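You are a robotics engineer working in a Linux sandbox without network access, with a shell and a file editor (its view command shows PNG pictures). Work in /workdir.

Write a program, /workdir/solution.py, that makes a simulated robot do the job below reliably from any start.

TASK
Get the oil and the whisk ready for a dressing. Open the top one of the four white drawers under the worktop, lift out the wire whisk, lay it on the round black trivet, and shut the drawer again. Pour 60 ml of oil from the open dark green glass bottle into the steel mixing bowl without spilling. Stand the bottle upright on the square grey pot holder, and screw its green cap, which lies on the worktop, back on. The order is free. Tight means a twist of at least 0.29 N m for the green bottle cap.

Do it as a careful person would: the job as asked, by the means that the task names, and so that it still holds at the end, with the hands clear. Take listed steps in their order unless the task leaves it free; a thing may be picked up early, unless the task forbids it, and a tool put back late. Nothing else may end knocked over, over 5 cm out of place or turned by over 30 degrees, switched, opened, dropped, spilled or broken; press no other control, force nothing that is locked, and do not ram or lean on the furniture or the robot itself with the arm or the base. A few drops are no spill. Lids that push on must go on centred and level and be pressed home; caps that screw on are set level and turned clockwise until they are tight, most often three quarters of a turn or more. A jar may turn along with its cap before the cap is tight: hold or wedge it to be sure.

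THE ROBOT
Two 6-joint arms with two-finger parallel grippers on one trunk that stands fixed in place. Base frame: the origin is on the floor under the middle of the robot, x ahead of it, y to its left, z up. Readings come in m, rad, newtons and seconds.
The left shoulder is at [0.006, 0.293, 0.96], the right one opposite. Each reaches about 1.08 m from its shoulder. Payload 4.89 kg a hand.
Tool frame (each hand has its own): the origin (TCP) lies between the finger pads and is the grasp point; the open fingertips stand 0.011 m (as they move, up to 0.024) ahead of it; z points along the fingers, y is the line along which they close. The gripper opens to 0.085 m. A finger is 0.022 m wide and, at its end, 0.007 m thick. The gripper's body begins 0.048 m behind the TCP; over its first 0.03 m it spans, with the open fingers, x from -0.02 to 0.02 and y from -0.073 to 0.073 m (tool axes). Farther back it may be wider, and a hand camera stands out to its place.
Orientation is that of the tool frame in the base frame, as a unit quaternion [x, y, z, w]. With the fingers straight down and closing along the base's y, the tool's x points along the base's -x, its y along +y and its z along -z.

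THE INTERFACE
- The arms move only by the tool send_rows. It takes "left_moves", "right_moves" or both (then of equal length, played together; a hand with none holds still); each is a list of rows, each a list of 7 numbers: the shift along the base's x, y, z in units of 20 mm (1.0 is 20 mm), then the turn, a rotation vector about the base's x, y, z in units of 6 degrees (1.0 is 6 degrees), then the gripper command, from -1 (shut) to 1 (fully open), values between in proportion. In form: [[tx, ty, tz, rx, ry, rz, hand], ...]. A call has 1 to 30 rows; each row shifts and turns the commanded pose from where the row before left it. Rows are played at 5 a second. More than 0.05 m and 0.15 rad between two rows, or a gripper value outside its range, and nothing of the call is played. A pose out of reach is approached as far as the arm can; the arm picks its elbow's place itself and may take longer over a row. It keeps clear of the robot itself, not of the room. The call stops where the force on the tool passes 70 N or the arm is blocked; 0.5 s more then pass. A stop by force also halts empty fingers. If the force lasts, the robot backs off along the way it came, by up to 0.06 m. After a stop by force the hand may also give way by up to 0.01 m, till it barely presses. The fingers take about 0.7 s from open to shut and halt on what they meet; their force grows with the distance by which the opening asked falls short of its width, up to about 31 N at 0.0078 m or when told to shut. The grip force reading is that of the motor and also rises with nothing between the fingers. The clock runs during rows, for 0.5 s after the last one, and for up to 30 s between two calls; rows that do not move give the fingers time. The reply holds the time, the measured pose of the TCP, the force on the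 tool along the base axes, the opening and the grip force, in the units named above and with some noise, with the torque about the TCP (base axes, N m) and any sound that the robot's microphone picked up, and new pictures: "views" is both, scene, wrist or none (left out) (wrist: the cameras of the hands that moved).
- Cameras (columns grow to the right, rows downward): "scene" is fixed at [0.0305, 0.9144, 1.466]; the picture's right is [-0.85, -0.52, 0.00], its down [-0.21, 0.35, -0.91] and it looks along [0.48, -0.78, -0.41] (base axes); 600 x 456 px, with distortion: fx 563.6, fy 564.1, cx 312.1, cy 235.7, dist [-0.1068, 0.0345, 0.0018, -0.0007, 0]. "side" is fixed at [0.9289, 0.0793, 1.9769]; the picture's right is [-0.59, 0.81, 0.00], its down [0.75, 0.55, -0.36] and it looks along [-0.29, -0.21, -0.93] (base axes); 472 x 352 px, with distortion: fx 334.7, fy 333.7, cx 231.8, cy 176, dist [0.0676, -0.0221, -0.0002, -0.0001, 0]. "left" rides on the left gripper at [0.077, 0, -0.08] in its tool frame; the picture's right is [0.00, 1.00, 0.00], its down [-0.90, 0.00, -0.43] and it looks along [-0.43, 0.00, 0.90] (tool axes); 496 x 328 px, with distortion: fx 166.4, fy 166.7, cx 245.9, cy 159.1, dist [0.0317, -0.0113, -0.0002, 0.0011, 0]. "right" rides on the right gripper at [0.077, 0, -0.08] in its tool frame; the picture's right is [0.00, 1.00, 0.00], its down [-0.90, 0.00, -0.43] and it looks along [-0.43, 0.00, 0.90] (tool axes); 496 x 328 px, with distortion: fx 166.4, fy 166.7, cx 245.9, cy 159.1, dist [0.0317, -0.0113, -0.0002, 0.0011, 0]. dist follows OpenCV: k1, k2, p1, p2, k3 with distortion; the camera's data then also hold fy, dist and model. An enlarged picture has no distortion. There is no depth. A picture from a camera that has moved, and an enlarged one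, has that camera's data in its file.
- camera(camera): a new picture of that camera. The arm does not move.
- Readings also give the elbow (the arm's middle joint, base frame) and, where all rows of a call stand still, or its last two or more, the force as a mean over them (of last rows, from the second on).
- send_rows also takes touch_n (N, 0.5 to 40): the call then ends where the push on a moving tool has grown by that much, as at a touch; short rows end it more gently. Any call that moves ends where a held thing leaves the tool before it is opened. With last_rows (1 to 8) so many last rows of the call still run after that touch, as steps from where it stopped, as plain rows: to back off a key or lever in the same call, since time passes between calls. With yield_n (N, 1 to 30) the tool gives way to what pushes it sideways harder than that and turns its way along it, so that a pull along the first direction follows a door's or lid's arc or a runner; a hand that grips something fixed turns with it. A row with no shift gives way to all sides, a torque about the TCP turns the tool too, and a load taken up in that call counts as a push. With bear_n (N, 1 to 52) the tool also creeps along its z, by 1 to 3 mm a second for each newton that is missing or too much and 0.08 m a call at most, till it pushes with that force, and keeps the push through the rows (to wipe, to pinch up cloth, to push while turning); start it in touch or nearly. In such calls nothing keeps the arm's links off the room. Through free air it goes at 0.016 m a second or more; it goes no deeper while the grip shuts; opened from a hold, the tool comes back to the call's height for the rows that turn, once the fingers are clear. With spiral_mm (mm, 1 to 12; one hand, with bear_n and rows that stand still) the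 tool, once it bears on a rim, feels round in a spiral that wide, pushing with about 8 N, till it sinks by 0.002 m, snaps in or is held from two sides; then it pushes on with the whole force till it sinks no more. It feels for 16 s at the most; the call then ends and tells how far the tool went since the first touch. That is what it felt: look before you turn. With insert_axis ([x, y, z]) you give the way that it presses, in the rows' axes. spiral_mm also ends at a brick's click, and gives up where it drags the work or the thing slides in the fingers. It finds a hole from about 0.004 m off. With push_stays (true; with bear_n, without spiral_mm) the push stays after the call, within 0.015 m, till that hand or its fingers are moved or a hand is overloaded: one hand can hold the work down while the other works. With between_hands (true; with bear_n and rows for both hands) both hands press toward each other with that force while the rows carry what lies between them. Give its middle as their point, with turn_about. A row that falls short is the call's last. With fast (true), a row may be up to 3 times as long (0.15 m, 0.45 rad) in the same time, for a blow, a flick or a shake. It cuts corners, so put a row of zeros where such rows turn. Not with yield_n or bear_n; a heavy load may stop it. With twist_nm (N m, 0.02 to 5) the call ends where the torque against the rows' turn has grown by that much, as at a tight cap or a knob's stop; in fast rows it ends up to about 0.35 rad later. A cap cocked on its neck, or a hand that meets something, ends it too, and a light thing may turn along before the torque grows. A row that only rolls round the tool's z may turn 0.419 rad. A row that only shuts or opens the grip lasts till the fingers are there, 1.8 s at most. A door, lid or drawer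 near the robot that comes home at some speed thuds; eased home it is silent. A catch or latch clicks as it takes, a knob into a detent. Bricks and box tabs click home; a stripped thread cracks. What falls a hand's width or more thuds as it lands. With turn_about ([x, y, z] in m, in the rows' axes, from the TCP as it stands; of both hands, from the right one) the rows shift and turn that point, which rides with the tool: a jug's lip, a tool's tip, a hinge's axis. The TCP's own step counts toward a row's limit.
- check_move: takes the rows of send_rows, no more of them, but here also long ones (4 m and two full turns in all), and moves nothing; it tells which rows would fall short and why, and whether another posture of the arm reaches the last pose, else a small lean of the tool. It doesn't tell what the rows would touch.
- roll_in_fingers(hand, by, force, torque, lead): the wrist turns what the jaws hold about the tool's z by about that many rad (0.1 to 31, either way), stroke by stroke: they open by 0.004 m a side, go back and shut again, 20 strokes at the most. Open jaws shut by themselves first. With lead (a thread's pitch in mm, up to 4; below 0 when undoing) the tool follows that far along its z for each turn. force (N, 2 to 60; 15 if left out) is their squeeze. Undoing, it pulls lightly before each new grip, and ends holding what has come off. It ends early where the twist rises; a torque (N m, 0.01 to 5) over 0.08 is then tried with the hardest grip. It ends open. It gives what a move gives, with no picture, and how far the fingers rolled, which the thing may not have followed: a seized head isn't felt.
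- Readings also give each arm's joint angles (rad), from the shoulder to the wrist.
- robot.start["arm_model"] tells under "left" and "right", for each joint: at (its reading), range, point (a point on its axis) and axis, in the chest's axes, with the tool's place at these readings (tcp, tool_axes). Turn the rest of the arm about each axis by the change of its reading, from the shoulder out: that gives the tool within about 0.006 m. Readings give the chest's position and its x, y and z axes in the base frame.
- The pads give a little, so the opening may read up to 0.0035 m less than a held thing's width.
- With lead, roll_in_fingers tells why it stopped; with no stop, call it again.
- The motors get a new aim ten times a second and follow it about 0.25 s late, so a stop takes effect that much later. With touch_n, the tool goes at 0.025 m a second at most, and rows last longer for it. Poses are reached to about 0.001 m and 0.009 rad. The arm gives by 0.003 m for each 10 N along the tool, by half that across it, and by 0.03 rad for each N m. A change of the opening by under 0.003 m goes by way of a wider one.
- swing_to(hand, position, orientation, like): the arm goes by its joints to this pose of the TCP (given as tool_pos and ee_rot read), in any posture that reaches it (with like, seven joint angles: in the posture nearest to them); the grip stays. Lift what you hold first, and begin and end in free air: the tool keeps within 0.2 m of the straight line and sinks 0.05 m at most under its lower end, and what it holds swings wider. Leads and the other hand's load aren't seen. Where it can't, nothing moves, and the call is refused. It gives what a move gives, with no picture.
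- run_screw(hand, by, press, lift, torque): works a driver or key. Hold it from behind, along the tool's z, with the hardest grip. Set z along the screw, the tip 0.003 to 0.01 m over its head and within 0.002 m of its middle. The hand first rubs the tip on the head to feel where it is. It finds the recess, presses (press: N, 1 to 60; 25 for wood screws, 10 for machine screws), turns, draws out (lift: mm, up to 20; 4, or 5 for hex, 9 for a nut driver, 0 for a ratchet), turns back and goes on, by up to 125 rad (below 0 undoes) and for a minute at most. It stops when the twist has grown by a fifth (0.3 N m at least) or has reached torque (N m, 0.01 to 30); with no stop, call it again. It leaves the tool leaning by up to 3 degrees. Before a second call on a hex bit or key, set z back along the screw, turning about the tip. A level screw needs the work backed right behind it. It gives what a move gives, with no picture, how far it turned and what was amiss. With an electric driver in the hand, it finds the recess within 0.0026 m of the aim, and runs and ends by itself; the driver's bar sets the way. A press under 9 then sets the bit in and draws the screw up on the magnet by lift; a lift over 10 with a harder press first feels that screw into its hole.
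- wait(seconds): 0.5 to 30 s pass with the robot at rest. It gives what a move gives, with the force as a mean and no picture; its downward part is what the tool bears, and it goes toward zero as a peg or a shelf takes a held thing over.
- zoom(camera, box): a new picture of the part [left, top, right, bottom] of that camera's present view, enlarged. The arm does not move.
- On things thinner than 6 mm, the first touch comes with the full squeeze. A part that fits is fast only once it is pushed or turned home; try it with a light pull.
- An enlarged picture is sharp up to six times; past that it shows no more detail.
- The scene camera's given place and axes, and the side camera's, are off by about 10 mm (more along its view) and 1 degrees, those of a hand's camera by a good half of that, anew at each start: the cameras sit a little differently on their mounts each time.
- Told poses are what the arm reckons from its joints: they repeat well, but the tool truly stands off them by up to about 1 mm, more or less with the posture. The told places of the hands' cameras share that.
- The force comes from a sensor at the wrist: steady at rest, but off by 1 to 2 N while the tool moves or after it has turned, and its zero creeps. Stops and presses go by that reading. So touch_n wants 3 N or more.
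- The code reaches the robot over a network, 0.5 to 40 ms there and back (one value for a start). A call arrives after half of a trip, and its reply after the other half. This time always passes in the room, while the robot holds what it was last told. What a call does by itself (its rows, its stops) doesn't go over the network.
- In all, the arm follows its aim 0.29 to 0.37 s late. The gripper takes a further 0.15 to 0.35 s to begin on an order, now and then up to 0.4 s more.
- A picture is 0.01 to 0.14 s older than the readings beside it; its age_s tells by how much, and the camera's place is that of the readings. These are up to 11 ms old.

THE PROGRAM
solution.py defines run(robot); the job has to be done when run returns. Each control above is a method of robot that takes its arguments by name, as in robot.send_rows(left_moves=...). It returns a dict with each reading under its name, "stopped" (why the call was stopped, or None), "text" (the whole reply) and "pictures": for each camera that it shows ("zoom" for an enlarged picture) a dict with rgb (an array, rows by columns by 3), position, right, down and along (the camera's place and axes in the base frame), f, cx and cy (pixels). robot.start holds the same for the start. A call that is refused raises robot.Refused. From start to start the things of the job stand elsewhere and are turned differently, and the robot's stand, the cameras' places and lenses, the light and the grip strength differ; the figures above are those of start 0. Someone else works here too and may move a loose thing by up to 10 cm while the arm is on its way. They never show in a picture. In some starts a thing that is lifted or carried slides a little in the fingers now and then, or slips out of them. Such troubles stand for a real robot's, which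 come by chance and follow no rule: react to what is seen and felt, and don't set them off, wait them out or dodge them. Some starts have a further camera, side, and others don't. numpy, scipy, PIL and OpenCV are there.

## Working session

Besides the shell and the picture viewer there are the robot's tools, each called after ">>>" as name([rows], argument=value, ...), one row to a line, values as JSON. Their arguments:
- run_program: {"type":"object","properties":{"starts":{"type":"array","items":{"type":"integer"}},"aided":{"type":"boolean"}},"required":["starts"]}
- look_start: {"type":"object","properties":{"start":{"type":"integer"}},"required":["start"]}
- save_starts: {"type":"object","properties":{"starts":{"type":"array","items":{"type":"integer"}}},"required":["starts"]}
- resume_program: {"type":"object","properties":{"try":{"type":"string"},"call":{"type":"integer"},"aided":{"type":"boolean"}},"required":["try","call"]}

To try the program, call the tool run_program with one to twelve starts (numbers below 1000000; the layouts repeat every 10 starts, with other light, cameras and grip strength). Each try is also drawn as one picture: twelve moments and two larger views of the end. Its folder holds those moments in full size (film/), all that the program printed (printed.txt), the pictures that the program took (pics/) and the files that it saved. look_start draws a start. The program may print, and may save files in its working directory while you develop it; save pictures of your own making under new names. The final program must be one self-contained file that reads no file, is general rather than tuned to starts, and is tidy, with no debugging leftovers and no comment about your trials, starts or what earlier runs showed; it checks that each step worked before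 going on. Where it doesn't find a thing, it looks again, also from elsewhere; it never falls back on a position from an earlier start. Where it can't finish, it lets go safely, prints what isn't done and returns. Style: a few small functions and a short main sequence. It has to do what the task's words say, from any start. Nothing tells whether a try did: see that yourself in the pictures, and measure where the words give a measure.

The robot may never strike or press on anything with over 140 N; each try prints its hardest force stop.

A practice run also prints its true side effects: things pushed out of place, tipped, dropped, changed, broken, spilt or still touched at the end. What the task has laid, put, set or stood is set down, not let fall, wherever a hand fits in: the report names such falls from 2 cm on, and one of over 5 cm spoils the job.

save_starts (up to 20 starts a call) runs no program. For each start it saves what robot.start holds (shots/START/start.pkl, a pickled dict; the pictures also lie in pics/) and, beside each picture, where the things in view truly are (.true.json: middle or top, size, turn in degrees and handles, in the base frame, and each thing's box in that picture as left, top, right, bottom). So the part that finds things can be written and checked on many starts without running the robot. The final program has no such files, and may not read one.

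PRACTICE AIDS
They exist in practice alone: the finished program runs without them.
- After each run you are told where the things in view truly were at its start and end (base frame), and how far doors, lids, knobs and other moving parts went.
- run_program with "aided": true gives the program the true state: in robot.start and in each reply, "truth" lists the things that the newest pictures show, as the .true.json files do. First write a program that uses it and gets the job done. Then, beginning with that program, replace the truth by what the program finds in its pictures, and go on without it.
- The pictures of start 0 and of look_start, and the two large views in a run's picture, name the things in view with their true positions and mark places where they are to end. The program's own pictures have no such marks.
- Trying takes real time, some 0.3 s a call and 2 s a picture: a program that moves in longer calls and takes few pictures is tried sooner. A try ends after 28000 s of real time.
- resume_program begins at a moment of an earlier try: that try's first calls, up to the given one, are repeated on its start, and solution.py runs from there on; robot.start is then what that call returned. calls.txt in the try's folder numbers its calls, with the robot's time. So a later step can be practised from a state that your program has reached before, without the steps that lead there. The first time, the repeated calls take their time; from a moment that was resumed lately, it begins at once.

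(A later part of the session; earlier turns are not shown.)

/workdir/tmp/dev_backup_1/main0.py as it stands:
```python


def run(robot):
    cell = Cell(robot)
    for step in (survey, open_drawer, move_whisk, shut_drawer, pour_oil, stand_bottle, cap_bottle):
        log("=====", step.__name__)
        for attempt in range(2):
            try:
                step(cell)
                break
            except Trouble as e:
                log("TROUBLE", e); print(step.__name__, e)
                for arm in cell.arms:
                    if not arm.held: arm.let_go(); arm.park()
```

```bash
cd /workdir/dev; ls; cat mk; wc -l *.py; cat cap.py
```

```text
arm.py
bottle0.py
cap.py
cell.py
counter.py
d1.py
d2.py
d3.py
dbg.py
drawer.py
drawer0.py
e2.py
e3.py
e4.py
e6.py
e7.py
ed.py
errs.py
fit.py
kin.py
lg
lib.py
main0.py
mk
mkdata.py
mkw.py
mock.py
mock2.py
mocks
motion.py
mount.py
oil.py
old
parts.txt
pl
plans
stubs.py
survey.py
t.py
t2.py
t3.py
t4.py
things.py
view.py
#!/bin/bash
cd /workdir/dev; cat $(for p in $(cat parts.txt) dbg ${@:-main0}; do echo $p.py; done) > ../solution.py
   201 arm.py
    55 bottle0.py
   108 cap.py
   111 cell.py
    41 counter.py
    20 d1.py
    12 d2.py
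    12 d3.py
    30 dbg.py
   171 drawer.py
    19 drawer0.py
    32 e2.py
    29 e3.py
    49 e4.py
    16 e6.py
    37 e7.py
     9 ed.py
    17 errs.py
    98 fit.py
    95 kin.py
   116 lib.py
    32 main0.py
    14 mkdata.py
    14 mkw.py
    31 mock.py
    58 mock2.py
    98 motion.py
    21 mount.py
   214 oil.py
     1 stubs.py
    42 survey.py
    21 t.py
    32 t2.py
     9 t3.py
    16 t4.py
   115 things.py
    72 view.py
  2068 total


CAP_BALLS = np.array([[0, 0, 0.011, 0.018]])
AZIMUTHS = np.radians(range(0, 360, 10))
CAP_GRIPS = {pitch: np.array([pinch(0.012 * UP, 0, azimuth, np.radians(pitch)) for azimuth in AZIMUTHS]) for pitch in (90, 80, 70, 62)}
TIGHT = 0.5


def cap_picks(cell, B):
    """For each arm and pitch of the hand, the best grip on the cap, with the bottle standing at B."""
    picks, C = [], cell.places[CAP]
    for arm, (pitch, grips) in product(cell.arms, CAP_GRIPS.items()):
        options = dict(ignore=["cap", "pot holder", "worktop", "bottle"], extra=BOTTLE.columns(B), other=arm.other.resting, load=NO_LOAD, opening=0.055)
        eases = np.minimum(arm.eases(C @ grips, **options), arm.eases(moved(C, 0.06 * UP) @ grips, **options))
        beside = [distance_to(cell.obstacles["pot holder"][0], placed(C @ grip, [[0, y, 0.02] for y in (-0.032, 0.032)])).min() for grip in grips]
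        picks += ranked((merit(ease, 0.03, 100 * max(0, 0.005 - gap)), arm, pitch, grip) for ease, gap, grip in zip(eases, beside, grips))[:1]
    return picks


def cap_plans(B, picks):
    """Ways for one hand to pick the cap and turn it, from an azimuth by a sweep, while the other steadies the bottle with a grip."""
    for (score, arm, pitch, pick), grip in product(picks, BODY_GRIPS):
        helper, way_in, empty = arm.other, [level_back(B @ grip, 0.075), B @ grip], dict(load=NO_LOAD, opening=OPEN)
        steady = helper.ease(way_in, ignore=["bottle", "pot holder", "cap"], other=arm.resting, **empty)
        if steady > 0.003:
            overs = [pose(B[:3, 3] + (BOTTLE_HEIGHT + z) * UP) @ CAP_GRIPS[pitch] for z in (-0.022, 0.035)]
            eases = np.min([arm.eases(poses, ignore=["bottle"], other=helper.swept(way_in, **empty), load=NO_LOAD, opening=0.05) for poses in overs], 0)
            for k, count in product(range(36), (4, 6, 9, 12)):
                ease = min(steady, eases[k - np.arange(count + 1)].min())
                yield score ** 0.5 * merit(ease, 0.025, -np.log(count) - pitch / 200), arm, pick, grip, AZIMUTHS[k], AZIMUTHS[count]


def take_cap(cell, arm, grip):
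    arm.go(moved(cell.places[CAP] @ grip, 0.06 * UP))
    cell.confirm(CAP)
    G, arm.opening, arm.hold = cell.places[CAP] @ grip, 0.055, grip
    arm.seize("cap", [moved(G, 0.035 * UP), G], (0.029, 0.036), [moved(G, 0.05 * UP)], carried(grip, CAP_BALLS))


def see_cap_and_mouth(cell, arm):
    """The middles of the held cap's lower edge and of the bottle's mouth below it."""
    cell.call("wait", seconds=0.5)
    cap, mouth = (arm.pose @ inv(arm.hold))[:3, 3], cell.places[BOTTLE][:3, 3] + BOTTLE_HEIGHT * UP
    close_up = lambda point: arm.look(point + solid((0.028, -0.005), (0.028, 0.025)), blanked=False)
    log("expected", cap, mouth)
    cap, cap_fit = find_circles(close_up(cap), cap, solid((0.0163, 0), (0.016, 0.0217)), (0.008, 0.008, 0.005))
    mouth, mouth_fit = find_circles(close_up(mouth), mouth, solid((0.0136, 0), (0.0106, 0)), (0.012, 0.012, 0))
    log("capfit", cap_fit, cap, "mouth", mouth_fit, mouth)
    if min(cap_fit, mouth_fit) < 0.45:
        raise Trouble("the cap and the bottle's mouth don't show clearly")
    return cap, mouth


def seat_cap(cell, arm):
    """Lower the cap over the neck, feeling round for it if it bears on the rim; give a point on its axis."""
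    cap, mouth = see_cap_and_mouth(cell, arm)
    on_rim, in_hand = moved(arm.pose, mouth - cap), placed(inv(arm.pose), cap)
    for height in (0.01, 0.006):
        arm.move(moved(on_rim, height * UP), speed=0.04)
    arm.move(moved(on_rim, -0.02 * UP), speed=0.008, touch_n=4)
    sunk = lambda: (on_rim - arm.pose)[2, 3]
    log("sunk", sunk())
    if sunk() < 0.01:
        cell.call("send_rows", **{arm.hand + "_moves": [arm.row()] * 5}, bear_n=8, spiral_mm=4, insert_axis=[0, 0, -1])
        log("sunk", sunk(), (arm.pose - on_rim)[:2, 3])
    if sunk() < 0.01:
        arm.move(moved(on_rim, 0.035 * UP), speed=0.04)
        raise Trouble("the cap doesn't go over the neck")
    arm.origin = []
    return placed(arm.pose, in_hand)


def screw_cap(arm, axis, sweep):
    """Turn the cap clockwise, stroke by stroke, till the twist stops it in two strokes running; give the whole turn."""
    seat, angle, total, stopped = arm.pose, 0.0, 0.0, False
    helix = lambda a, b: [moved(turned(seat, axis, UP, -angle), -0.0007 * angle * UP) for angle in np.linspace(a, b, 12)]
    while total < 4 * np.pi:
        arm.grip(0.05)
        arm.move(*helix(angle, 0), speed=0.24)
        arm.grip(0)
        again, parts = stopped, np.linspace(0, sweep, int(sweep / 0.5) + 2)
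        stopped = any(arm.follow(helix(a, b), 0.04 if again else 0.1, twist_nm=TIGHT) for a, b in zip(parts, parts[1:]))
        angle = -difference(seat, arm.pose)[1][2]
        total += max(angle, 0.05)
        log("stroke", angle, total, stopped)
        if stopped and again and angle < 0.3:
            return total
    raise Trouble("the cap doesn't tighten")


def cap_bottle(cell):
    B = cell.locate(BOTTLE)
    cell.locate(CAP)
    arm, pick, grip, azimuth, sweep = best(cap_plans(B, cap_picks(cell, B)), "screw the cap on")
    take_cap(cell, arm, pick)
    arm.go(pose(B[:3, 3] + (BOTTLE_HEIGHT + 0.035) * UP, turn(UP, azimuth - yaw_of(pick))) @ pick)
    arm.other.seize("bottle", reach_bottle(cell, arm.other, grip), (0.064, 0.076))
    axis = seat_cap(cell, arm)
    total = screw_cap(arm, axis, sweep)
    for hand in (arm, arm.other):
        hand.let_go()
        log(hand.look(axis + solid((0.04, -0.04), (0.04, 0.04)), blanked=False) and "")
    log(truth(cell).get('green bottle cap'), truth(cell).get('olive oil bottle'))
    cell.put(BOTTLE, cell.places[BOTTLE])
    for hand in (arm, arm.other):
        hand.park()
    if total < 4:
        raise Trouble("the cap stuck early")
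```

```bash
cd /workdir/dev; cat main0.py; cat cell.py
```

```text
def recover(cell, keep):
    """Let go of what stands by itself, put back what is carried unless it is to be kept, and take the hands clear."""
    for action, arm in product((Arm.let_go, Arm.put_back), sorted(cell.arms, key=lambda arm: len(arm.origin))):
        if not arm.origin or action is Arm.put_back and arm.held not in keep:
            with suppress(Trouble, cell.robot.Refused):
                action(arm)


def attempt(cell, step, times=5):
    for left in reversed(range(times)):
        try:
            log("=====", step.__name__)
            step(cell)
            return True
        except (Trouble, cell.robot.Refused) as trouble:
            log("TROUBLE", trouble)
            print(f"{step.__name__}: {trouble}")
            recover(cell, ("whisk", "bottle") if left else ())
    return False


def run(robot):
    cell = Cell(robot)
    seen = attempt(cell, survey, 2)
    done = {"whisk on the trivet": seen and attempt(cell, open_drawer) and attempt(cell, move_whisk),
            "drawer shut": not cell.drawn or attempt(cell, shut_drawer),
            "60 ml of oil in the bowl": seen and attempt(cell, pour_oil),
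            "bottle on the pot holder": seen and attempt(cell, stand_bottle),
            "cap screwed tight": seen and attempt(cell, cap_bottle)}
    print("Not done: " + ", ".join(goal for goal in done if not done[goal]) if not all(done.values()) else "Done.")


class Cell:
    """The two arms and what is known of the room."""

    def __init__(self, robot):
        self.robot, self.state = robot, dict(robot.start)
        self.arms = [Arm(self, "left"), Arm(self, "right")]
        self.front, self.places, self.drawn, self.poured = None, {}, 0.0, 0.0
        self.obstacles = {"robot": [block(np.eye(4), [-0.15, -0.57, 0.72], [0.172, 0.57, 0.812]), column([-0.1, 0, 0], 0.04, 2), column([-0.1, 0, 1.45], 0.13, 1)],
                          "unseen": [block(np.eye(4), [0.35, -2, 0], [2, 2, 1.18])]}

    def call(self, control, **arguments):
        reply = getattr(self.robot, control)(**arguments)
        self.state.update(reply)
        return reply

    @property
    def free(self):
        return [arm for arm in self.arms if not arm.held]

    def holder(self, name):
        return next((arm for arm in self.arms if arm.held == name), None)

    def furnish(self, F):
        """The furniture, and room for whatever stands on the back of the worktop."""
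        self.front = F
        self.obstacles.update(
            worktop=[block(F, [0.012, -0.27, 0.83], [0.8, 1.2, WORKTOP - 0.012]), block(F, [0.012, -0.27, 0.83], [0.03, 1.2, WORKTOP])],
            cupboards=[block(F, [0.03, -0.27, 0], [0.8, 1.2, 0.69]), block(F, [0.03, 0.25, 0], [0.8, 1.2, 0.86])],
            room=[block(F, [0.1, -0.9, 0], [0.8, -0.28, 0.9]), block(F, [0.25, -0.9, 0], [0.8, -0.3, 1]), block(F, [0.8, -2, 0], [1, 2, 3]), block(F, [-2, 1.17, 0], [1, 1.4, 3])],
            clutter=[block(F, [0.3, -0.27, 0.87], [0.8, 1.2, 0.9]), block(F, [0.3, -0.2, 0.87], [0.8, 0.04, 0.945]), block(F, [0.56, -0.27, 0.87], [0.8, 0.08, 1.06])])

    def draw(self, out):
        """Note how far out the drawer is."""
        self.drawn = out
        self.obstacles["drawer"] = [block(self.front, [0.03 - out, -0.25, 0.69], [0.06 - out, 0.25, 0.83])] + [block(self.front, [0.03 - out, u - 0.01, 0.69], [0.1, u + 0.01, 0.815]) for u in (-0.22, 0.22)]
        self.obstacles["handle"] = [block(self.front, [-0.007 - out, -0.1, 0.75], [0.03 - out, 0.1, 0.77])]

    def put(self, thing, place):
        self.places[thing], self.obstacles[thing.name] = place, thing.columns(place)

    def around(self, place, reach, step):
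        return grid(place[:3, 3], (self.front[:3, 0], -reach, reach), (self.front[:3, 1], -reach, reach), step)

    def spot(self, thing, near):
        """How well a thing shows near a place to the free hands, from where they are, and its pose."""
        region = self.around(near, 0.11, 0.11)[..., None, :] + thing.corners
        views = [arm.look(region) for arm in self.free if arm.sees(placed(near, thing.corners))]
        if not views:
            return 0.0, near
        quality, place = thing.find(views, self.front, self.around(near, 0.11, 0.005))
        raised = thing in (BOTTLE, CAP) and HOLDER in self.places and norm((place - self.places[HOLDER])[:2, 3]) < 0.075
        level = standing(*place[:2, 3], z=WORKTOP + raised * HOLDER_HEIGHT)
        return (quality, place) if np.isclose(place[2, 3], level[2, 3]) else thing.find(views, self.front, self.around(level, 0.04, 0.005))

    def glance(self, thing):
        """A thing's pose, near where it was or else anywhere it may have got to; or None."""
        last = self.places.get(thing)
        found = [(0.2, None) if last is None else max((0.12, None), self.spot(thing, last), key=score_of)]
        if (last is None or found[0][0] < 0.25) and self.free:
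            guesses = thing.guesses([arm.look(worktop_grid(self.front)) for arm in self.free], self.front)
            others = [self.spot(thing, guess) for guess in guesses if thing.name not in self.obstacles or norm((guess - last)[:2, 3]) < 0.25]
            found += [other for other in others if other[0] > 0.2]
        return max(found, key=score_of)[1]

    def seek(self, thing, scouts):
        """Look for a thing from where the hands are, else send the scouts to other places; tell whether it showed."""
        last, place = self.places.get(thing), self.glance(thing)
        targets = [last] if thing.name in self.obstacles else [self.front @ standing(0.2, u) for u in (0.2, 0.55, -0.05)]
        for elevations, target, arm in product(((50, 40), (65, 75)), targets, scouts):
            if place is None and (goals := arm.viewpoints(placed(target, thing.corners), (0.5, 0.6, 0.7), elevations)):
                with suppress(NoWay):
                    arm.go(*goals)
                place = self.glance(thing)
                arm.park()
        if place is not None:
            unmoved = thing.name in self.obstacles and norm((place - last)[:2, 3]) < 0.015
            self.put(thing, pose(place[:3, 3], last[:3, :3]) if unmoved else place)
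        return place is not None

    def locate(self, thing):
        if not self.seek(thing, self.free):
            raise Trouble(f"the {thing.name} isn't to be seen")
        return self.places[thing]

    def confirm(self, thing, scouts=(), within=0.015):
        """Look again just before acting on a thing, as the plan holds only if little has changed; tell whether it showed."""
        last, seen = self.places[thing], self.seek(thing, scouts)
        if norm((self.places[thing] - last)[:2, 3]) > within:
            raise Trouble(f"the {thing.name} isn't where it was")
        return seen


def ranked(options):
    """The options whose score, the first of their items, is above zero, the best first."""
    return sorted((option for option in options if option[0] > 0), key=score_of, reverse=True)


def best(options, what):
    """The rest of the option with the highest score, if that is above zero."""
    score, *rest = max(options, key=score_of, default=[0])
    log("plan", what, round(score, 4), [getattr(r, "hand", r) for r in rest if np.ndim(r) == 0])
    if score <= 0:
        raise Trouble(f"no arm can {what}")
    return rest


def merit(ease, enough, cost=0.0):
    """A plan's score: none without room to spare, and less for a cost."""
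    return (min(ease, enough) - 0.003) * np.exp(-cost)
```

```bash
cd /workdir/dev; cat kin.py motion.py arm.py
```

```text
from contextlib import suppress
from functools import partial
from itertools import islice, product
from operator import itemgetter

import cv2
import numpy as np
from numpy.linalg import inv, norm
from scipy import ndimage
from scipy.spatial.distance import cdist
from scipy.spatial.transform import Rotation

UP = np.array([0.0, 0.0, 1.0])
SHOULDER = np.array([0.06, -0.42, 0.96])
UPPER, FORE, SIDE, WRIST, TOOL = 0.425, 0.392, 0.134, 0.100, 0.242
Q_MIN = np.array([-2.9, -1.6, 0.2, 0.45, 0.25, -3.0])
Q_MAX = np.array([2.9, 1.9, 2.6, 4.0, 2.47, 3.0])
score_of = itemgetter(0)


def unit(v):
    return np.asarray(v, float) / norm(v, axis=-1, keepdims=True)


def heading(angle):
    return np.array([np.cos(angle), np.sin(angle), 0.0])


def turn(axis, angle):
    return Rotation.from_rotvec(np.asarray(axis, float) * angle).as_matrix()


def pose(position, rotation=np.eye(3)):
    T = np.eye(4)
    T[:3, :3], T[:3, 3] = rotation, position
    return T


def yaw_of(T):
    return np.arctan2(-T[0, 1], T[1, 1])


def tool_pose(position, azimuth, pitch):
    """The fingers point along the azimuth, pitched below the level, and close level; the camera is underneath."""
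    z = heading(azimuth) * np.cos(pitch) - UP * np.sin(pitch)
    y = heading(azimuth + np.pi / 2)
    return pose(position, np.column_stack([np.cross(y, z), y, z]))


def mirrored(hand, T):
    M = np.diag([1.0, -1.0 if hand == "left" else 1.0, 1.0, 1.0])
    return M @ T @ M


def leeway(q):
    """How far postures are from a joint's end and from folding the hand into the upper arm."""
    return np.minimum(np.minimum(q - Q_MIN, Q_MAX - q).min(1), 1.1 - q[:, 2] + q[:, 3])


def ik(hand, poses):
    T = mirrored(hand, np.asarray(poses).reshape(-1, 4, 4))
    x, z = T[:, :3, 0], T[:, :3, 2]
    W = T[:, :3, 3] - TOOL * z - SHOULDER
    with np.errstate(invalid="ignore"):
        q1 = np.arctan2(W[:, 1], W[:, 0]) - np.arcsin(SIDE / np.hypot(W[:, 0], W[:, 1]))
        out = np.column_stack([np.cos(q1), np.sin(q1), 0 * q1])
        q5 = np.arccos(np.sum(z * np.cross(UP, out), 1))
        bend = np.arctan2(-np.sum(z * out, 1), -z[:, 2])
        w = np.cos(bend)[:, None] * out - np.sin(bend)[:, None] * UP
        q6 = np.arctan2(np.sum(x * np.cross(w, z), 1), -np.sum(x * w, 1))
        r, h = np.sum((W - WRIST * w) * out, 1), (W - WRIST * w)[:, 2]
        q3 = np.arccos((r * r + h * h - UPPER ** 2 - FORE ** 2) / (2 * UPPER * FORE))
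        q2 = np.arctan2(r, h) - np.arctan2(FORE * np.sin(q3), UPPER + FORE * np.cos(q3))
    q = np.column_stack([q1, q2, q3, q2 + q3 - bend, q5, q6])
    q[~(leeway(q) >= 0)] = np.nan
    return q


def fk(hand, q):
    """Tool poses, and the points along the arm from the shoulder to the wrist."""
    q1, q2, q3, q4, q5, q6 = np.atleast_2d(q).T[:, :, None]
    out = np.hstack([np.cos(q1), np.sin(q1), 0 * q1])
    side = np.cross(UP, out)
    leaning = lambda a: np.sin(a) * out + np.cos(a) * UP
    elbow = SHOULDER + UPPER * leaning(q2)
    wrist = elbow + FORE * leaning(q2 + q3)
    w = leaning(q2 + q3 - q4 + np.pi / 2)
    z = side * np.cos(q5) - leaning(q2 + q3 - q4) * np.sin(q5)
    x = np.cross(w, z) * np.sin(q6) - w * np.cos(q6)
    knuckle = wrist + SIDE * side + WRIST * w
    T = np.tile(np.eye(4), (len(out), 1, 1))
    T[:, :3] = np.stack([x, np.cross(z, x), z, knuckle + TOOL * z], 2)
    links = np.stack([SHOULDER + 0.14 * side, elbow + 0.14 * side, elbow, wrist, wrist - 0.02 * side, wrist + SIDE * side,
                      wrist + SIDE * side - 0.02 * w, knuckle, knuckle - 0.02 * z, knuckle + 0.14 * z], 1)
    return mirrored(hand, T), links * [1, -1 if hand == "left" else 1, 1]


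class Trouble(Exception):
    """A step cannot be finished."""


class NoWay(Trouble):
    """An arm finds no clear way."""


def moved(T, shift):
    return pose(T[:3, 3] + shift, T[:3, :3])


def turned(T, point, axis, angle):
    R = turn(axis, angle)
    return pose(point + R @ (T[:3, 3] - point), R @ T[:3, :3])


def backed(T, distance):
    return moved(T, -distance * T[:3, 2])


def line(*poses, step=0.01):
    """Poses along straight legs through the given ones."""
    path = [poses[0]]
    for A, B in zip(poses, poses[1:]):
        shift, spin = difference(A, B)
        n = int(max(norm(shift) / step, norm(spin) / (3 * step))) + 1
        path += [pose(A[:3, 3] + k / n * shift, turn(spin, k / n) @ A[:3, :3]) for k in range(1, n + 1)]


def difference(A, B):
    return B[:3, 3] - A[:3, 3], Rotation.from_matrix(B[:3, :3] @ A[:3, :3].T).as_rotvec()


def block(frame, low, high, radius=0.0):
    """An obstacle: a box in a frame, its upright edges rounded off."""
    low, high = np.array(low, float), np.array(high, float)
    return frame @ pose((low + high) / 2), (high - low) / 2 - [radius, radius, 0], radius


def column(foot, radius, height):
    return block(pose(foot), [-radius, -radius, 0], [radius, radius, height], radius)


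def distance_to(obstacle, points):
    frame, half, radius = obstacle
    d = np.abs((points - frame[:3, 3]) @ frame[:3, :3]) - half
    level = norm(np.maximum(d[..., :2], 0), axis=-1) + np.minimum(d[..., :2].max(-1), 0) - radius
    return np.hypot(np.maximum(level, 0), np.maximum(d[..., 2], 0)) + np.minimum(np.maximum(level, d[..., 2]), 0)


OPEN = 0.085
NO_LOAD = np.zeros((0, 4))
CAMERA = np.array([0.077, 0.0, -0.08])
LINKS = [(0, 1, 8, 0.06), (1, 2, 3, 0.062), (2, 3, 9, 0.045), (4, 5, 4, 0.048), (6, 7, 3, 0.048), (8, 9, 5, 0.045)]


def hand_balls(opening):
    """Balls (x, y, z, radius) that cover the camera, the palm and the fingers."""
    half, ahead = opening / 2, 0.013 * (1 - (opening / OPEN) ** 2)
    finger = [(0.036 + 0.35 * half, -0.065, 0.024), (0.016 + 0.9 * half, ahead - 0.036, 0.018), (half + 0.005, ahead - 0.014, 0.011), (half + 0.003, ahead + 0.002, 0.009)]
    return np.array([[0.085, 0, -0.092, 0.026], [0, 0, -0.08, 0.034]] + [[0, side * y, z, r] for side in (-1, 1) for y, z, r in finger])


def paced(path, speed):
    """Poses along a path, one for each row, that gather speed and lose it gently."""
    steps = np.array([np.concatenate(difference(A, B)) for A, B in zip(path, path[1:])])
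    along = np.concatenate([[0], np.cumsum(np.maximum(norm(steps[:, :3], axis=1), norm(steps[:, 3:], axis=1) / 3) + 1e-9)])
    count = int(along[-1] / (0.2 * speed)) + 2
    pace = np.minimum(np.minimum(np.arange(1, count + 1), np.arange(count, 0, -1)), 2)
    stops = [path[0]]
    for s in np.interp(np.cumsum(pace) / pace.sum() * along[-1], along, np.arange(len(path))):
        k = min(int(s), len(steps) - 1)
        stops.append(pose(path[k][:3, 3] + (s - k) * steps[k, :3], turn(steps[k, 3:], s - k) @ path[k][:3, :3]))
    return stops


def joint_path(hand, start, end, rng, spread):
    """Tool poses from one posture to another, by a random detour that is the same on the way back."""
    detour = spread ** 0.5 * (rng.normal(size=6) + 0.5 * rng.normal(size=(2, 6))) * [0.6, 0.5, 0.5, 0.5, 0.3, 0]
    vias = np.linspace(start, end, 4)[1:3] + (detour if start[0] < end[0] else detour[::-1])
    corners = np.vstack([start, np.clip(vias, Q_MIN + 0.01, Q_MAX - 0.01), end])
    return fk(hand, np.vstack([np.linspace(a, b, int(np.abs(b - a).max() / 0.04) + 2) for a, b in zip(corners, corners[1:])]))[0]


def upright_path(hand, start, goal, rng, spread):
    """Tool poses round the shoulder to the goal, by a random detour, turning about the vertical only."""
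    base = mirrored(hand, pose(SHOULDER))[:3, 3]
    a, b = (np.array([np.hypot(x, y), np.arctan2(y, x), z]) for x, y, z in (start[:3, 3] - base, goal[:3, 3] - base))
    spin = Rotation.from_matrix(turn(UP, a[1] - b[1]) @ goal[:3, :3] @ start[:3, :3].T).as_rotvec()
    if norm(spin) > 1.5 and rng.random() < spread:
        spin -= 2 * np.pi * unit(spin)
    bulge = spread ** 0.5 * np.array([0.2 * rng.normal(), 0.2 * rng.normal(), 0.3 * rng.random()])
    stops = ((s, *(a + s * (b - a) + np.sin(np.pi * s) * bulge)) for s in np.linspace(0, 1, 40))
    return np.array([pose(base + r * heading(angle) + z * UP, turn(UP, angle - a[1]) @ turn(spin, s) @ start[:3, :3]) for s, r, angle, z in stops])


class Arm:
    def __init__(self, cell, hand):
        self.cell, self.hand, self.mount = cell, hand, MOUNT
        self.opening, self.way_out = OPEN, []
        self.held, self.load, self.origin = None, NO_LOAD, []

    def read(self, name):
        return np.array(self.cell.state[f"{self.hand}_{name}"])

    @property
    def joints(self):
        return np.delete(self.read("joint angles"), 2)

    @property
    def pose(self):
        return pose(self.read("tool_pos"), fk(self.hand, self.joints)[0][0, :3, :3])

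    @property
    def other(self):
        return next(arm for arm in self.cell.arms if arm is not self)

    def balls(self, q, load=None, opening=None):
        """Centres, for each posture, and radii of balls that cover the arm, the hand and its load."""
        T, links = fk(self.hand, q)
        tool = np.vstack([hand_balls(max(self.opening, self.read("width")) if opening is None else opening), self.load if load is None else load])
        centres = [np.linspace(links[:, a], links[:, b], n, axis=1) for a, b, n, _ in LINKS]
        centres.append(T[:, None, :3, 3] + np.einsum("nij,kj->nki", T[:, :3, :3], tool[:, :3]))
        return np.concatenate(centres, 1), np.concatenate([[r] * n for _, _, n, r in LINKS] + [tool[:, 3]])

    def swept(self, poses=None, **shape):
        """The same balls in one list, for the arm as it stands or for all of these poses."""
        centres, radii = self.balls(self.joints if poses is None else ik(self.hand, poses), **shape)
        return centres.reshape(-1, 3), np.tile(radii, len(centres))

    def clearances(self, q, ignore=(), extra=(), other=None, **shape):
        """For each posture the gap to the room and to the other arm, as it stands or as the given balls."""
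        centres, radii = self.balls(q, **shape)
        theirs, sizes = other or self.other.swept()
        gaps = [distance_to(o, centres) for name, blocks in dict(self.cell.obstacles, extra=extra).items() if name not in ignore for o in blocks]
        gaps.append((cdist(centres.reshape(-1, 3), theirs) - sizes - 0.01).min(1).reshape(len(centres), -1))
        return np.min(gaps - radii, (0, 2))

    def eases(self, poses, **options):
        """How comfortably the arm takes each pose, in metres to spare; below zero where it can't."""
        q = ik(self.hand, poses)
        return np.nan_to_num(np.minimum(self.clearances(q, **options), 0.005 + 0.1 * leeway(q)), nan=-1.0)

    def ease(self, poses, **options):
        """The same for passing through them all."""
        q = ik(self.hand, poses)
        return self.eases(poses, **options).min() if np.abs(np.diff(q, axis=0, prepend=q[:1])).max() < 1.2 else -1.0

    def row(self, shift=(0, 0, 0), spin=(0, 0, 0)):
        return [*(np.array(shift) / 0.02).tolist(), *(np.degrees(spin) / 6).tolist(), float(2 * self.opening / OPEN - 1)]

    def play(self, rows, **options):
        """Send the rows; tell whether the touch or twist that was asked for ended them."""
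        for k in range(0, len(rows), 30):
            reply = self.cell.call("send_rows", **{self.hand + "_moves": rows[k:k + 30]}, **options)
            felt = "asked" in (reply["stopped"] or "")
            if self.held and self.read("width") < 0.003:
                lost, self.held, self.load, self.origin, self.way_out = self.held, None, NO_LOAD, [], []
                raise Trouble(f"the {lost} slipped out of the {self.hand} hand")
            if reply["stopped"] and not felt or "out of reach" in reply["text"]:
                raise Trouble(f"the {self.hand} arm fell short: {reply['stopped'] or 'out of reach'}")
            if felt:
                return True
        return False

    def follow(self, path, speed, **options):
        stops = paced(path, speed)
        return self.play([self.row(*difference(A, B)) for A, B in zip(stops, stops[1:])], **options)

    def move(self, *poses, speed=0.1, **options):
        return self.follow(line(self.pose, *poses), speed, **options)

    def grip(self, opening):
        self.opening = opening
        self.play([self.row()])
        return float(self.read("width"))

    def route(self, goal, upright=False):
        """A path of poses to the goal that keeps off the room and the other arm, or None."""
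        start, end = self.joints, ik(self.hand, goal)[0]
        if np.isnan(end).any():
            return None
        first, last = self.clearances(np.array([start, end])) - 0.002
        rng = np.random.default_rng(0)
        for spread in np.linspace(0, 1, 400) if last > -0.01 else ():
            path = upright_path(self.hand, self.pose, goal, rng, spread) if upright else joint_path(self.hand, start, end, rng, spread)
            q = ik(self.hand, path[1:])
            if np.abs(np.diff(q, axis=0, prepend=[start])).max() < 0.5:
                needed = np.minimum(first + 0.03 * np.abs(q - start).max(1), last + 0.03 * np.abs(q - end).max(1))
                if np.all(self.clearances(q) >= np.minimum(needed, 0.04 - 0.025 * spread)):
                    return [self.pose, *path[1:]]
        return None

    def go(self, *goals, upright=False):
        """Go to the first of the poses to which there is a clear way."""
        for goal in goals[:6]:
            path = self.route(goal, upright)
            if path is not None:
                return self.follow(path, 0.12 if self.held else 0.24)
        raise NoWay(f"the {self.hand} arm finds no clear way")

    def lookouts(self):
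        """Poses, up and back, from which the camera overlooks the worktop."""
        at = mirrored(self.hand, pose([0.42, -0.3, 1.36]))[:3, 3]
        x, y, z = placed(self.cell.front, [0.2, 0.22, WORKTOP]) - at
        poses = [tool_pose(at, share * np.arctan2(y, x), np.arctan2(-z, np.hypot(x, y)) + 0.6 - 0.5 * share) for share in (1, 0.8, 0.5, 0)]
        return [T for T in poses if np.isfinite(ik(self.hand, T)).all()]

    @property
    def resting(self):
        return self.swept(self.lookouts()[0], load=NO_LOAD)

    def park(self):
        self.go(*self.lookouts())
        if self.opening < OPEN:
            self.grip(OPEN)

    def viewpoints(self, points, distances, elevations, azimuths=range(-180, 180, 10), other=None, screens=None):
        """Poses, the best first, from which the points show past the other arm; the first distances and elevations are preferred."""
        target, goals, costs, screens = np.mean(points, 0), [], [], screens or self.other.swept()
        for (i, distance), (j, elevation), azimuth in product(enumerate(distances), enumerate(np.radians(elevations)), np.radians(azimuths)):
            T, sight = tool_pose([0, 0, 0], azimuth, elevation + 0.14), tool_pose([0, 0, 0], azimuth, elevation)[:3, 2]
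            hidden = behind(target - distance * sight, points, *screens).mean()
            for roll in np.radians([0, -40, 40, -80, 80]):
                goals.append(turned(moved(T, target - distance * sight - T[:3, :3] @ CAMERA), target, sight, roll))
                costs.append(0.6 * (i + j) + 10 * hidden if hidden < 0.35 else np.nan)
        q = ik(self.hand, goals)
        costs = costs + norm((q - self.joints) * [1, 1, 0.7, 0.5, 0.5, 0.4], axis=1)
        order = np.argsort(costs)[:np.isfinite(costs).sum()]
        return list(islice((goals[k] for k in order if self.clearances(q[k], other=other) > 0.03), 6))

    def picture(self, box=None):
        reply = self.cell.call("camera", camera=self.hand) if box is None else self.cell.call("zoom", camera=self.hand, box=[int(b) for b in box])
        return View(reply["pictures"][self.hand if box is None else "zoom"], self.mount)

    def lens(self):
        """The camera's model as it stands now, without a new picture."""
        view = View(self.cell.robot.start["pictures"][self.hand])
        view.frame = self.pose @ self.mount
        return view

    def screens(self):
        """Centres and radii of balls round what stands in the camera's way."""
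        own, (centres, radii) = np.vstack([hand_balls(self.read("width"))[1:], self.load]), self.other.swept()
        return np.vstack([placed(self.pose, own[:, :3]), centres]), np.concatenate([own[:, 3], radii])

    def sees(self, points):
        lens = self.lens()
        return np.mean(lens.shows(points) & ~behind(lens.eye, points, *self.screens())) > 0.4

    def look(self, points, blanked=True):
        """A picture enlarged on the points, with the arms blanked out."""
        lens = self.lens()
        size = np.array(lens.rgb.shape[1::-1])
        pixels = np.clip(lens.pixels(points).reshape(-1, 2), 0, size)
        half = size * max(np.max(np.ptp(pixels, axis=0) / size) / 2, 1 / 12)
        middle = np.clip((pixels.max(0) + pixels.min(0)) / 2, half, size - half)
        view = self.picture([*middle - half, *middle + half] if half[0] < 0.45 * size[0] else None)
        if blanked:
            view.blank(*self.screens(), norm(points - view.eye, axis=-1).mean())
        return view

    def seize(self, name, way_in, widths, lift=(), load=NO_LOAD):
        """Feel the way in, shut the fingers on a thing, check its width and lift it."""
        self.way_out, self.spread = [inv(way_in[-1]) @ T for T in way_in[-2::-1]], self.opening
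        if self.move(*way_in, speed=0.025, touch_n=10) or not widths[0] < self.grip(0) < widths[1]:
            raise Trouble(f"the {self.hand} hand missed the {name}")
        self.held, self.load = name, load
        self.vacated = self.cell.obstacles.pop(name, [])
        if len(lift):
            self.origin = [way_in[-1], *lift]
            self.move(*lift, speed=0.07)

    def set_down(self, goal):
        """Lower what is held till it is borne, at the latest a little after the goal."""
        if not self.move(moved(goal, -0.012 * UP), speed=0.014, touch_n=5):
            raise Trouble(f"nothing bears the {self.held}")

    def let_go(self):
        """Open the fingers and draw back the way they came in."""
        if self.held:
            self.cell.obstacles.setdefault(self.held, self.vacated)
        way_out, self.held, self.load, self.origin, self.way_out = self.way_out, None, NO_LOAD, [], []
        if way_out:
            self.grip(self.spread)
            self.move(*[self.pose @ T for T in way_out])

    def put_back(self):
        """Return what is carried to where it was taken."""
        if self.origin:
            self.go(self.origin[-1], upright=True)
            self.move(*self.origin[:0:-1], speed=0.07)
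            self.set_down(self.origin[0])
        self.let_go()
        self.park()
```

```bash
cd /workdir/dev; cat oil.py
```

```text
BOTTLE_BALLS = np.array([[0, 0, z, r] for z, r in [(0.01, 0.048), (0.04, 0.042), (0.075, 0.042), (0.115, 0.042), (0.155, 0.042), (0.19, 0.042), (0.245, 0.018), (0.278, 0.018)]])
BODY_GRIPS = [tool_pose(0.125 * UP - 0.009 * heading(azimuth), azimuth, 0.5) for azimuth in np.radians(range(0, 360, 90))]
NECK_GRIPS = [tool_pose(0.255 * UP - 0.008 * heading(azimuth), azimuth, pitch) for azimuth in np.radians(range(0, 360, 10)) for pitch in (0.1, 0.5, 0.9)]
HIGH_HOLD = 0.15
WANTED, POISED = 60.0, 80.0
POOL_RADIUS, POOL_FLOOR, POOL_FLARE, POOL_ML = 0.046, 0.0023, 1.3, 9600
DEPTHS = np.arange(-0.005, 0.02, 0.0001)


def level_back(G, distance):
    return moved(G, -distance * unit(G[:3, 2] * [1, 1, 0]))


def bottle_ease(arm, G):
    """A hand that is rolled too far can't come round with the bottle upright."""
    if not ik(arm.hand, G)[0, 5] < 1.5:
        return -1.0
    return arm.ease([level_back(G, 0.075), G, moved(G, 0.05 * UP)], ignore=["bottle", "pot holder"], load=NO_LOAD, opening=OPEN)


def reach_bottle(cell, arm, grip):
    """Come up to the bottle in stages, looking at it each time; give the rest of the way in."""
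    for distance in (0.15, 0.075):
        stage = level_back(cell.places[BOTTLE] @ grip, distance)
        if distance < 0.1 or arm.ease([stage]) > 0.01:
            arm.go(stage)
            cell.confirm(BOTTLE)
    return [level_back(cell.places[BOTTLE] @ grip, distance) for distance in (0.075, 0)]


def check_hold(cell, arm):
    """See with the other camera how far the bottle has slid down in the fingers, and allow for it."""
    B = arm.pose @ inv(arm.hold)
    shape = lambda shift: [placed(B, part) + shift for part in BOTTLE.parts]
    if arm.other.sees(placed(B, BOTTLE.corners)):
        region = placed(B, BOTTLE.corners) + solid((0.03, -0.08), (0.03, 0.02))[:, None]
        view = arm.other.look(region)
        marks = BOTTLE.marks(view, cell.front, region)
        starts = (search([view], [marks], shape, -drop * UP, [0.002, 0.002, 0.004])[0] for drop in np.linspace(0, 0.06, 5))
        shift, share = max((fit([view], shape, start, [0.002, 0.002, 0.004]) for start in starts), key=lambda f: f[1] + f[0][2])
        log("hold", shift, round(share, 2), B[2, 3] + shift[2], truth(cell).get('olive oil bottle', {}).get('foot_top_z'))
        if share > 0.4:
            rise = pose(-shift * UP)
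            arm.hold, arm.origin = rise @ arm.hold, list(rise @ arm.origin)
            arm.load = carried(arm.hold, BOTTLE_BALLS)


def take_bottle(cell, arms, grips):
    B = cell.locate(BOTTLE)
    arm, grip = best(((merit(bottle_ease(arm, B @ grip), 0.04), arm, grip) for arm in arms for grip in grips), "take the bottle")
    way_in, arm.hold = reach_bottle(cell, arm, grip), grip
    arm.seize("bottle", way_in, (0.064, 0.076) if grip[2, 3] < 0.2 else (0.023, 0.033), [moved(way_in[-1], 0.05 * UP)], carried(grip, BOTTLE_BALLS))
    check_hold(cell, arm)
    arm.move(arm.origin[-1])
    return arm


def put_bottle(cell, arm, suits):
    """Stand the held bottle on the pot holder, near its middle, turned as suits the next step."""
    middle, spots = cell.locate(HOLDER)[:3, 3], [np.zeros(3), *ring(0.014, 0, count=8), *ring(0.026, 0, count=8)]
    stands = ((standing(*(middle + spot)[:2], yaw, WORKTOP + HOLDER_HEIGHT), norm(spot)) for spot in spots for yaw in np.radians(range(0, 360, 10)))
    stands = ranked((merit(bottle_ease(arm, B @ arm.hold), 0.03, 40 * off), B) for B, off in stands)
    suited = filter(score_of, ((score * max(0, suits(B)), B) for score, B in stands))
    B, = best(list(islice(suited, 12)) or stands, "stand the bottle on the pot holder")
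    arm.go(moved(B @ arm.hold, 0.05 * UP), upright=True)
    cell.confirm(HOLDER, cell.free)
    check_hold(cell, arm)
    arm.move(moved(B @ arm.hold, 0.04 * UP))
    arm.set_down(B @ arm.hold)
    arm.let_go()
    cell.put(BOTTLE, B)
    arm.park()


def tilted(bowl, hold, towards, twist, tilt):
    """The tool's pose as the bottle tips sideways about its shoulder, till its mouth is over the middle of the bowl."""
    away = max(0, 1 - (tilt / 75) ** 2)
    pivot = bowl[:3, 3] - (0.125 + 0.05 * away) * heading(towards) + (0.168 + 0.15 * away) * UP
    R = turn(heading(towards + np.pi / 2), np.radians(tilt)) @ turn(UP, towards + twist - yaw_of(hold))
    return pose(pivot - 0.182 * R[:, 2], R) @ hold


def pour_plans(cell, arm, hold=BODY_GRIPS[0]):
    for towards, twist, side in product(np.radians(range(0, 360, 10)), np.radians(range(30, 106, 15)), (-1, 1)):
        tipped = partial(tilted, cell.places[BOWL], hold, towards, side * twist)
        ease = arm.ease([tipped(tilt) for tilt in range(0, 106, 15)], ignore=["bottle"], load=carried(hold, BOTTLE_BALLS), opening=0.07)
        yield merit(ease, 0.012, 1 - np.sin(twist)), tipped


def fetch_bottle(cell):
    """The bottle's body in a hand that can pour; if none reaches it, the bottle is first stood where one does."""
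    cell.seek(BOWL, cell.free)
    pourers = [arm for arm in cell.arms if ranked(pour_plans(cell, arm))]
    if not pourers:
        raise Trouble("no arm can pour into the bowl")
    suits = lambda B: max(merit(bottle_ease(arm, B @ grip), 0.03) for arm in pourers for grip in BODY_GRIPS)
    arm = cell.holder("bottle")
    if arm in pourers and arm.hold[2, 3] < HIGH_HOLD:
        return arm
    if arm or suits(cell.locate(BOTTLE)) <= 0.002:
        direct = any(bottle_ease(arm, cell.places[BOTTLE] @ grip) > 0.005 for arm in cell.arms for grip in BODY_GRIPS)
        put_bottle(cell, arm or take_bottle(cell, cell.arms, BODY_GRIPS if direct else NECK_GRIPS), suits)
    return take_bottle(cell, pourers, BODY_GRIPS)


def watched_pours(cell, arm):
    """Ways to pour, each with poses from which the other camera sees the bowl's floor; steep views come first."""
    points, plans = placed(cell.places[BOWL], solid((0.055, 0.008), (0.11, 0.105, 0, 12))), ranked(pour_plans(cell, arm, arm.hold))
    views = ((0.5, 0.6, 0.7, 0.4), (54, 49, 60)), ((0.6, 0.7, 0.8, 0.9), (46, 43)), ((0.8, 0.9, 1.0), (41, 39, 37))
    for view, (_, tipped) in product(views, plans[::len(plans) // 20 + 1]):
        sweep, pouring = arm.swept([tipped(tilt) for tilt in (0, 35, 65, 92)]), arm.swept([tipped(POISED), tipped(92)])
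        if goals := arm.other.viewpoints(points, *view, other=sweep, screens=pouring):
            yield tipped, goals


def ready_to_pour(cell, arm):
    """Bring the bottle up to the bowl, and the other camera to where it can watch."""
    cell.seek(BOWL, ())
    for tipped, goals in watched_pours(cell, arm):
        if arm.hold[2, 3] > HIGH_HOLD:
            raise Trouble("the bottle has slid far in the fingers")
        with suppress(NoWay):
            arm.go(tipped(0), upright=True)
            check_hold(cell, arm)
            arm.other.go(*goals)
            d = arm.other.lens().eye - cell.places[BOWL][:3, 3]; log("plan watch", round(norm(d), 2), round(np.degrees(np.arcsin(d[2] / norm(d)))))
            cell.confirm(BOWL, within=0.025)
            if arm.hold[2, 3] < HIGH_HOLD:
                return tipped
    raise Trouble("the bowl can't be both reached and watched")


class Gauge:
    """Reads the oil in the bowl from how far it has climbed the wall, against a picture of the empty bowl."""

    def __init__(self, arm, bowl):
        self.arm, self.region, self.yellowest = arm, placed(bowl, ring(0.085, 0.01)), 0.0
        view, floor = self.look(), ring(POOL_RADIUS, POOL_FLOOR, count=240)
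        eye = view.eye - bowl[:3, 3]
        at_rim = floor + (eye - floor) * (0.105 - POOL_FLOOR) / (eye[2] - POOL_FLOOR)
        floor = floor[(norm(at_rim[:, :2], axis=1) < 0.102) & ~behind(view.eye, bowl[:3, 3] + floor * [1.2, 1.2, 1], *arm.screens())]
        middle, clarity = find_circles(view, bowl[:3, 3], floor, (0.014, 0.014, 0)) if len(floor) > 30 else (None, 0)
        log("zero", len(floor), clarity, *(middle - bowl[:3, 3] if clarity else ()))
        if clarity < 0.2:
            raise Trouble("the bowl's floor doesn't show")
        self.wall = middle + floor + DEPTHS[:, None, None] * (POOL_FLARE * unit(floor * [1, 1, 0]) + UP)
        self.empty = np.log(view.sample(self.wall) + 8)

    def look(self):
        return self.arm.look(self.region, blanked=False)

    def read(self):
        """Millilitres. While oil runs in, the pool is yellower and its clear edge doesn't show."""
        change = np.nan_to_num(np.log(self.look().sample(self.wall) + 8) - self.empty)
        dry = change[-30:].mean(0)
        profile = np.median(change - dry, 1)
        wet, yellow = norm(profile, axis=1) > 0.16, np.mean(profile[:30, 1] - profile[:30, 2])
        self.yellowest = max(self.yellowest, yellow)
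        depth = DEPTHS[wet].max(initial=0) + 0.0016 * (yellow > 0.7 * self.yellowest) if yellow > 0.07 else 0.0
        volume = POOL_ML * depth
        log("oil", self.arm.cell.state["time_s"], round(depth * 1000, 1), round(volume, 1), np.median(np.abs(dry - np.median(dry, 0))).round(3), round(yellow, 2))
        return volume


def trickle(cell, arm, tipped, gauge):
    """Tip the bottle by small steps, keeping the flow thin, till the bowl is about to hold what is wanted; then tip it back."""
    tilt, flow = POISED, 0.0
    while cell.poured + 3 + 0.3 * flow < WANTED and tilt < 104:
        step, before, then = np.clip(0.07 * (5 - flow), -0.6, 0.35), cell.poured, cell.state["time_s"]
        arm.play([arm.row(*difference(tipped(tilt), tipped(tilt + step)))])
        tilt, cell.poured = tilt + step, gauge.read()
        flow = (cell.poured - before) / (cell.state["time_s"] - then)
        log("tilt", round(tilt, 2), round(flow, 1))
    back = [tipped(angle) for angle in np.linspace(tilt, POISED, int((tilt - POISED) / 6) + 2)]
    arm.play([arm.row(*difference(A, B)) for A, B in zip(back, back[1:])])
    cell.call("wait", seconds=3)
    cell.poured = np.median([gauge.read() for _ in range(3)])


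def pour_oil(cell):
    if not cell.poured:
        arm = fetch_bottle(cell)
        tipped = ready_to_pour(cell, arm)
        way = [tipped(tilt) for tilt in np.linspace(0, POISED, 11)]
        arm.move(*way)
        try:
            if not cell.confirm(BOWL, within=0.025):
                raise Trouble("the bowl is hidden")
            gauge = Gauge(arm.other, cell.places[BOWL])
            for _ in range(3):
                trickle(cell, arm, tipped, gauge)
                if not 0 < cell.poured < WANTED - 7:
                    break
        finally:
            arm.move(*way[::-1])
        arm.other.park()
    if abs(cell.poured - WANTED) > 9:
        raise Trouble(f"the bowl shows about {cell.poured:.0f} ml")


def off_holder(cell):
    return norm((cell.places[HOLDER] - cell.locate(BOTTLE))[:2, 3]) > 0.042


def stand_bottle(cell):
    """On the pot holder, turned so that it can be held and capped there."""
    if cell.holder("bottle") or off_holder(cell):
        cell.seek(CAP, ())
        picks = cap_picks(cell, moved(cell.places[HOLDER], HOLDER_HEIGHT * UP))
        put_bottle(cell, cell.holder("bottle") or take_bottle(cell, cell.arms, BODY_GRIPS), lambda B: max(map(score_of, cap_plans(B, picks)), default=0))
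        if off_holder(cell):
            raise Trouble("the bottle doesn't stand on the pot holder")
```

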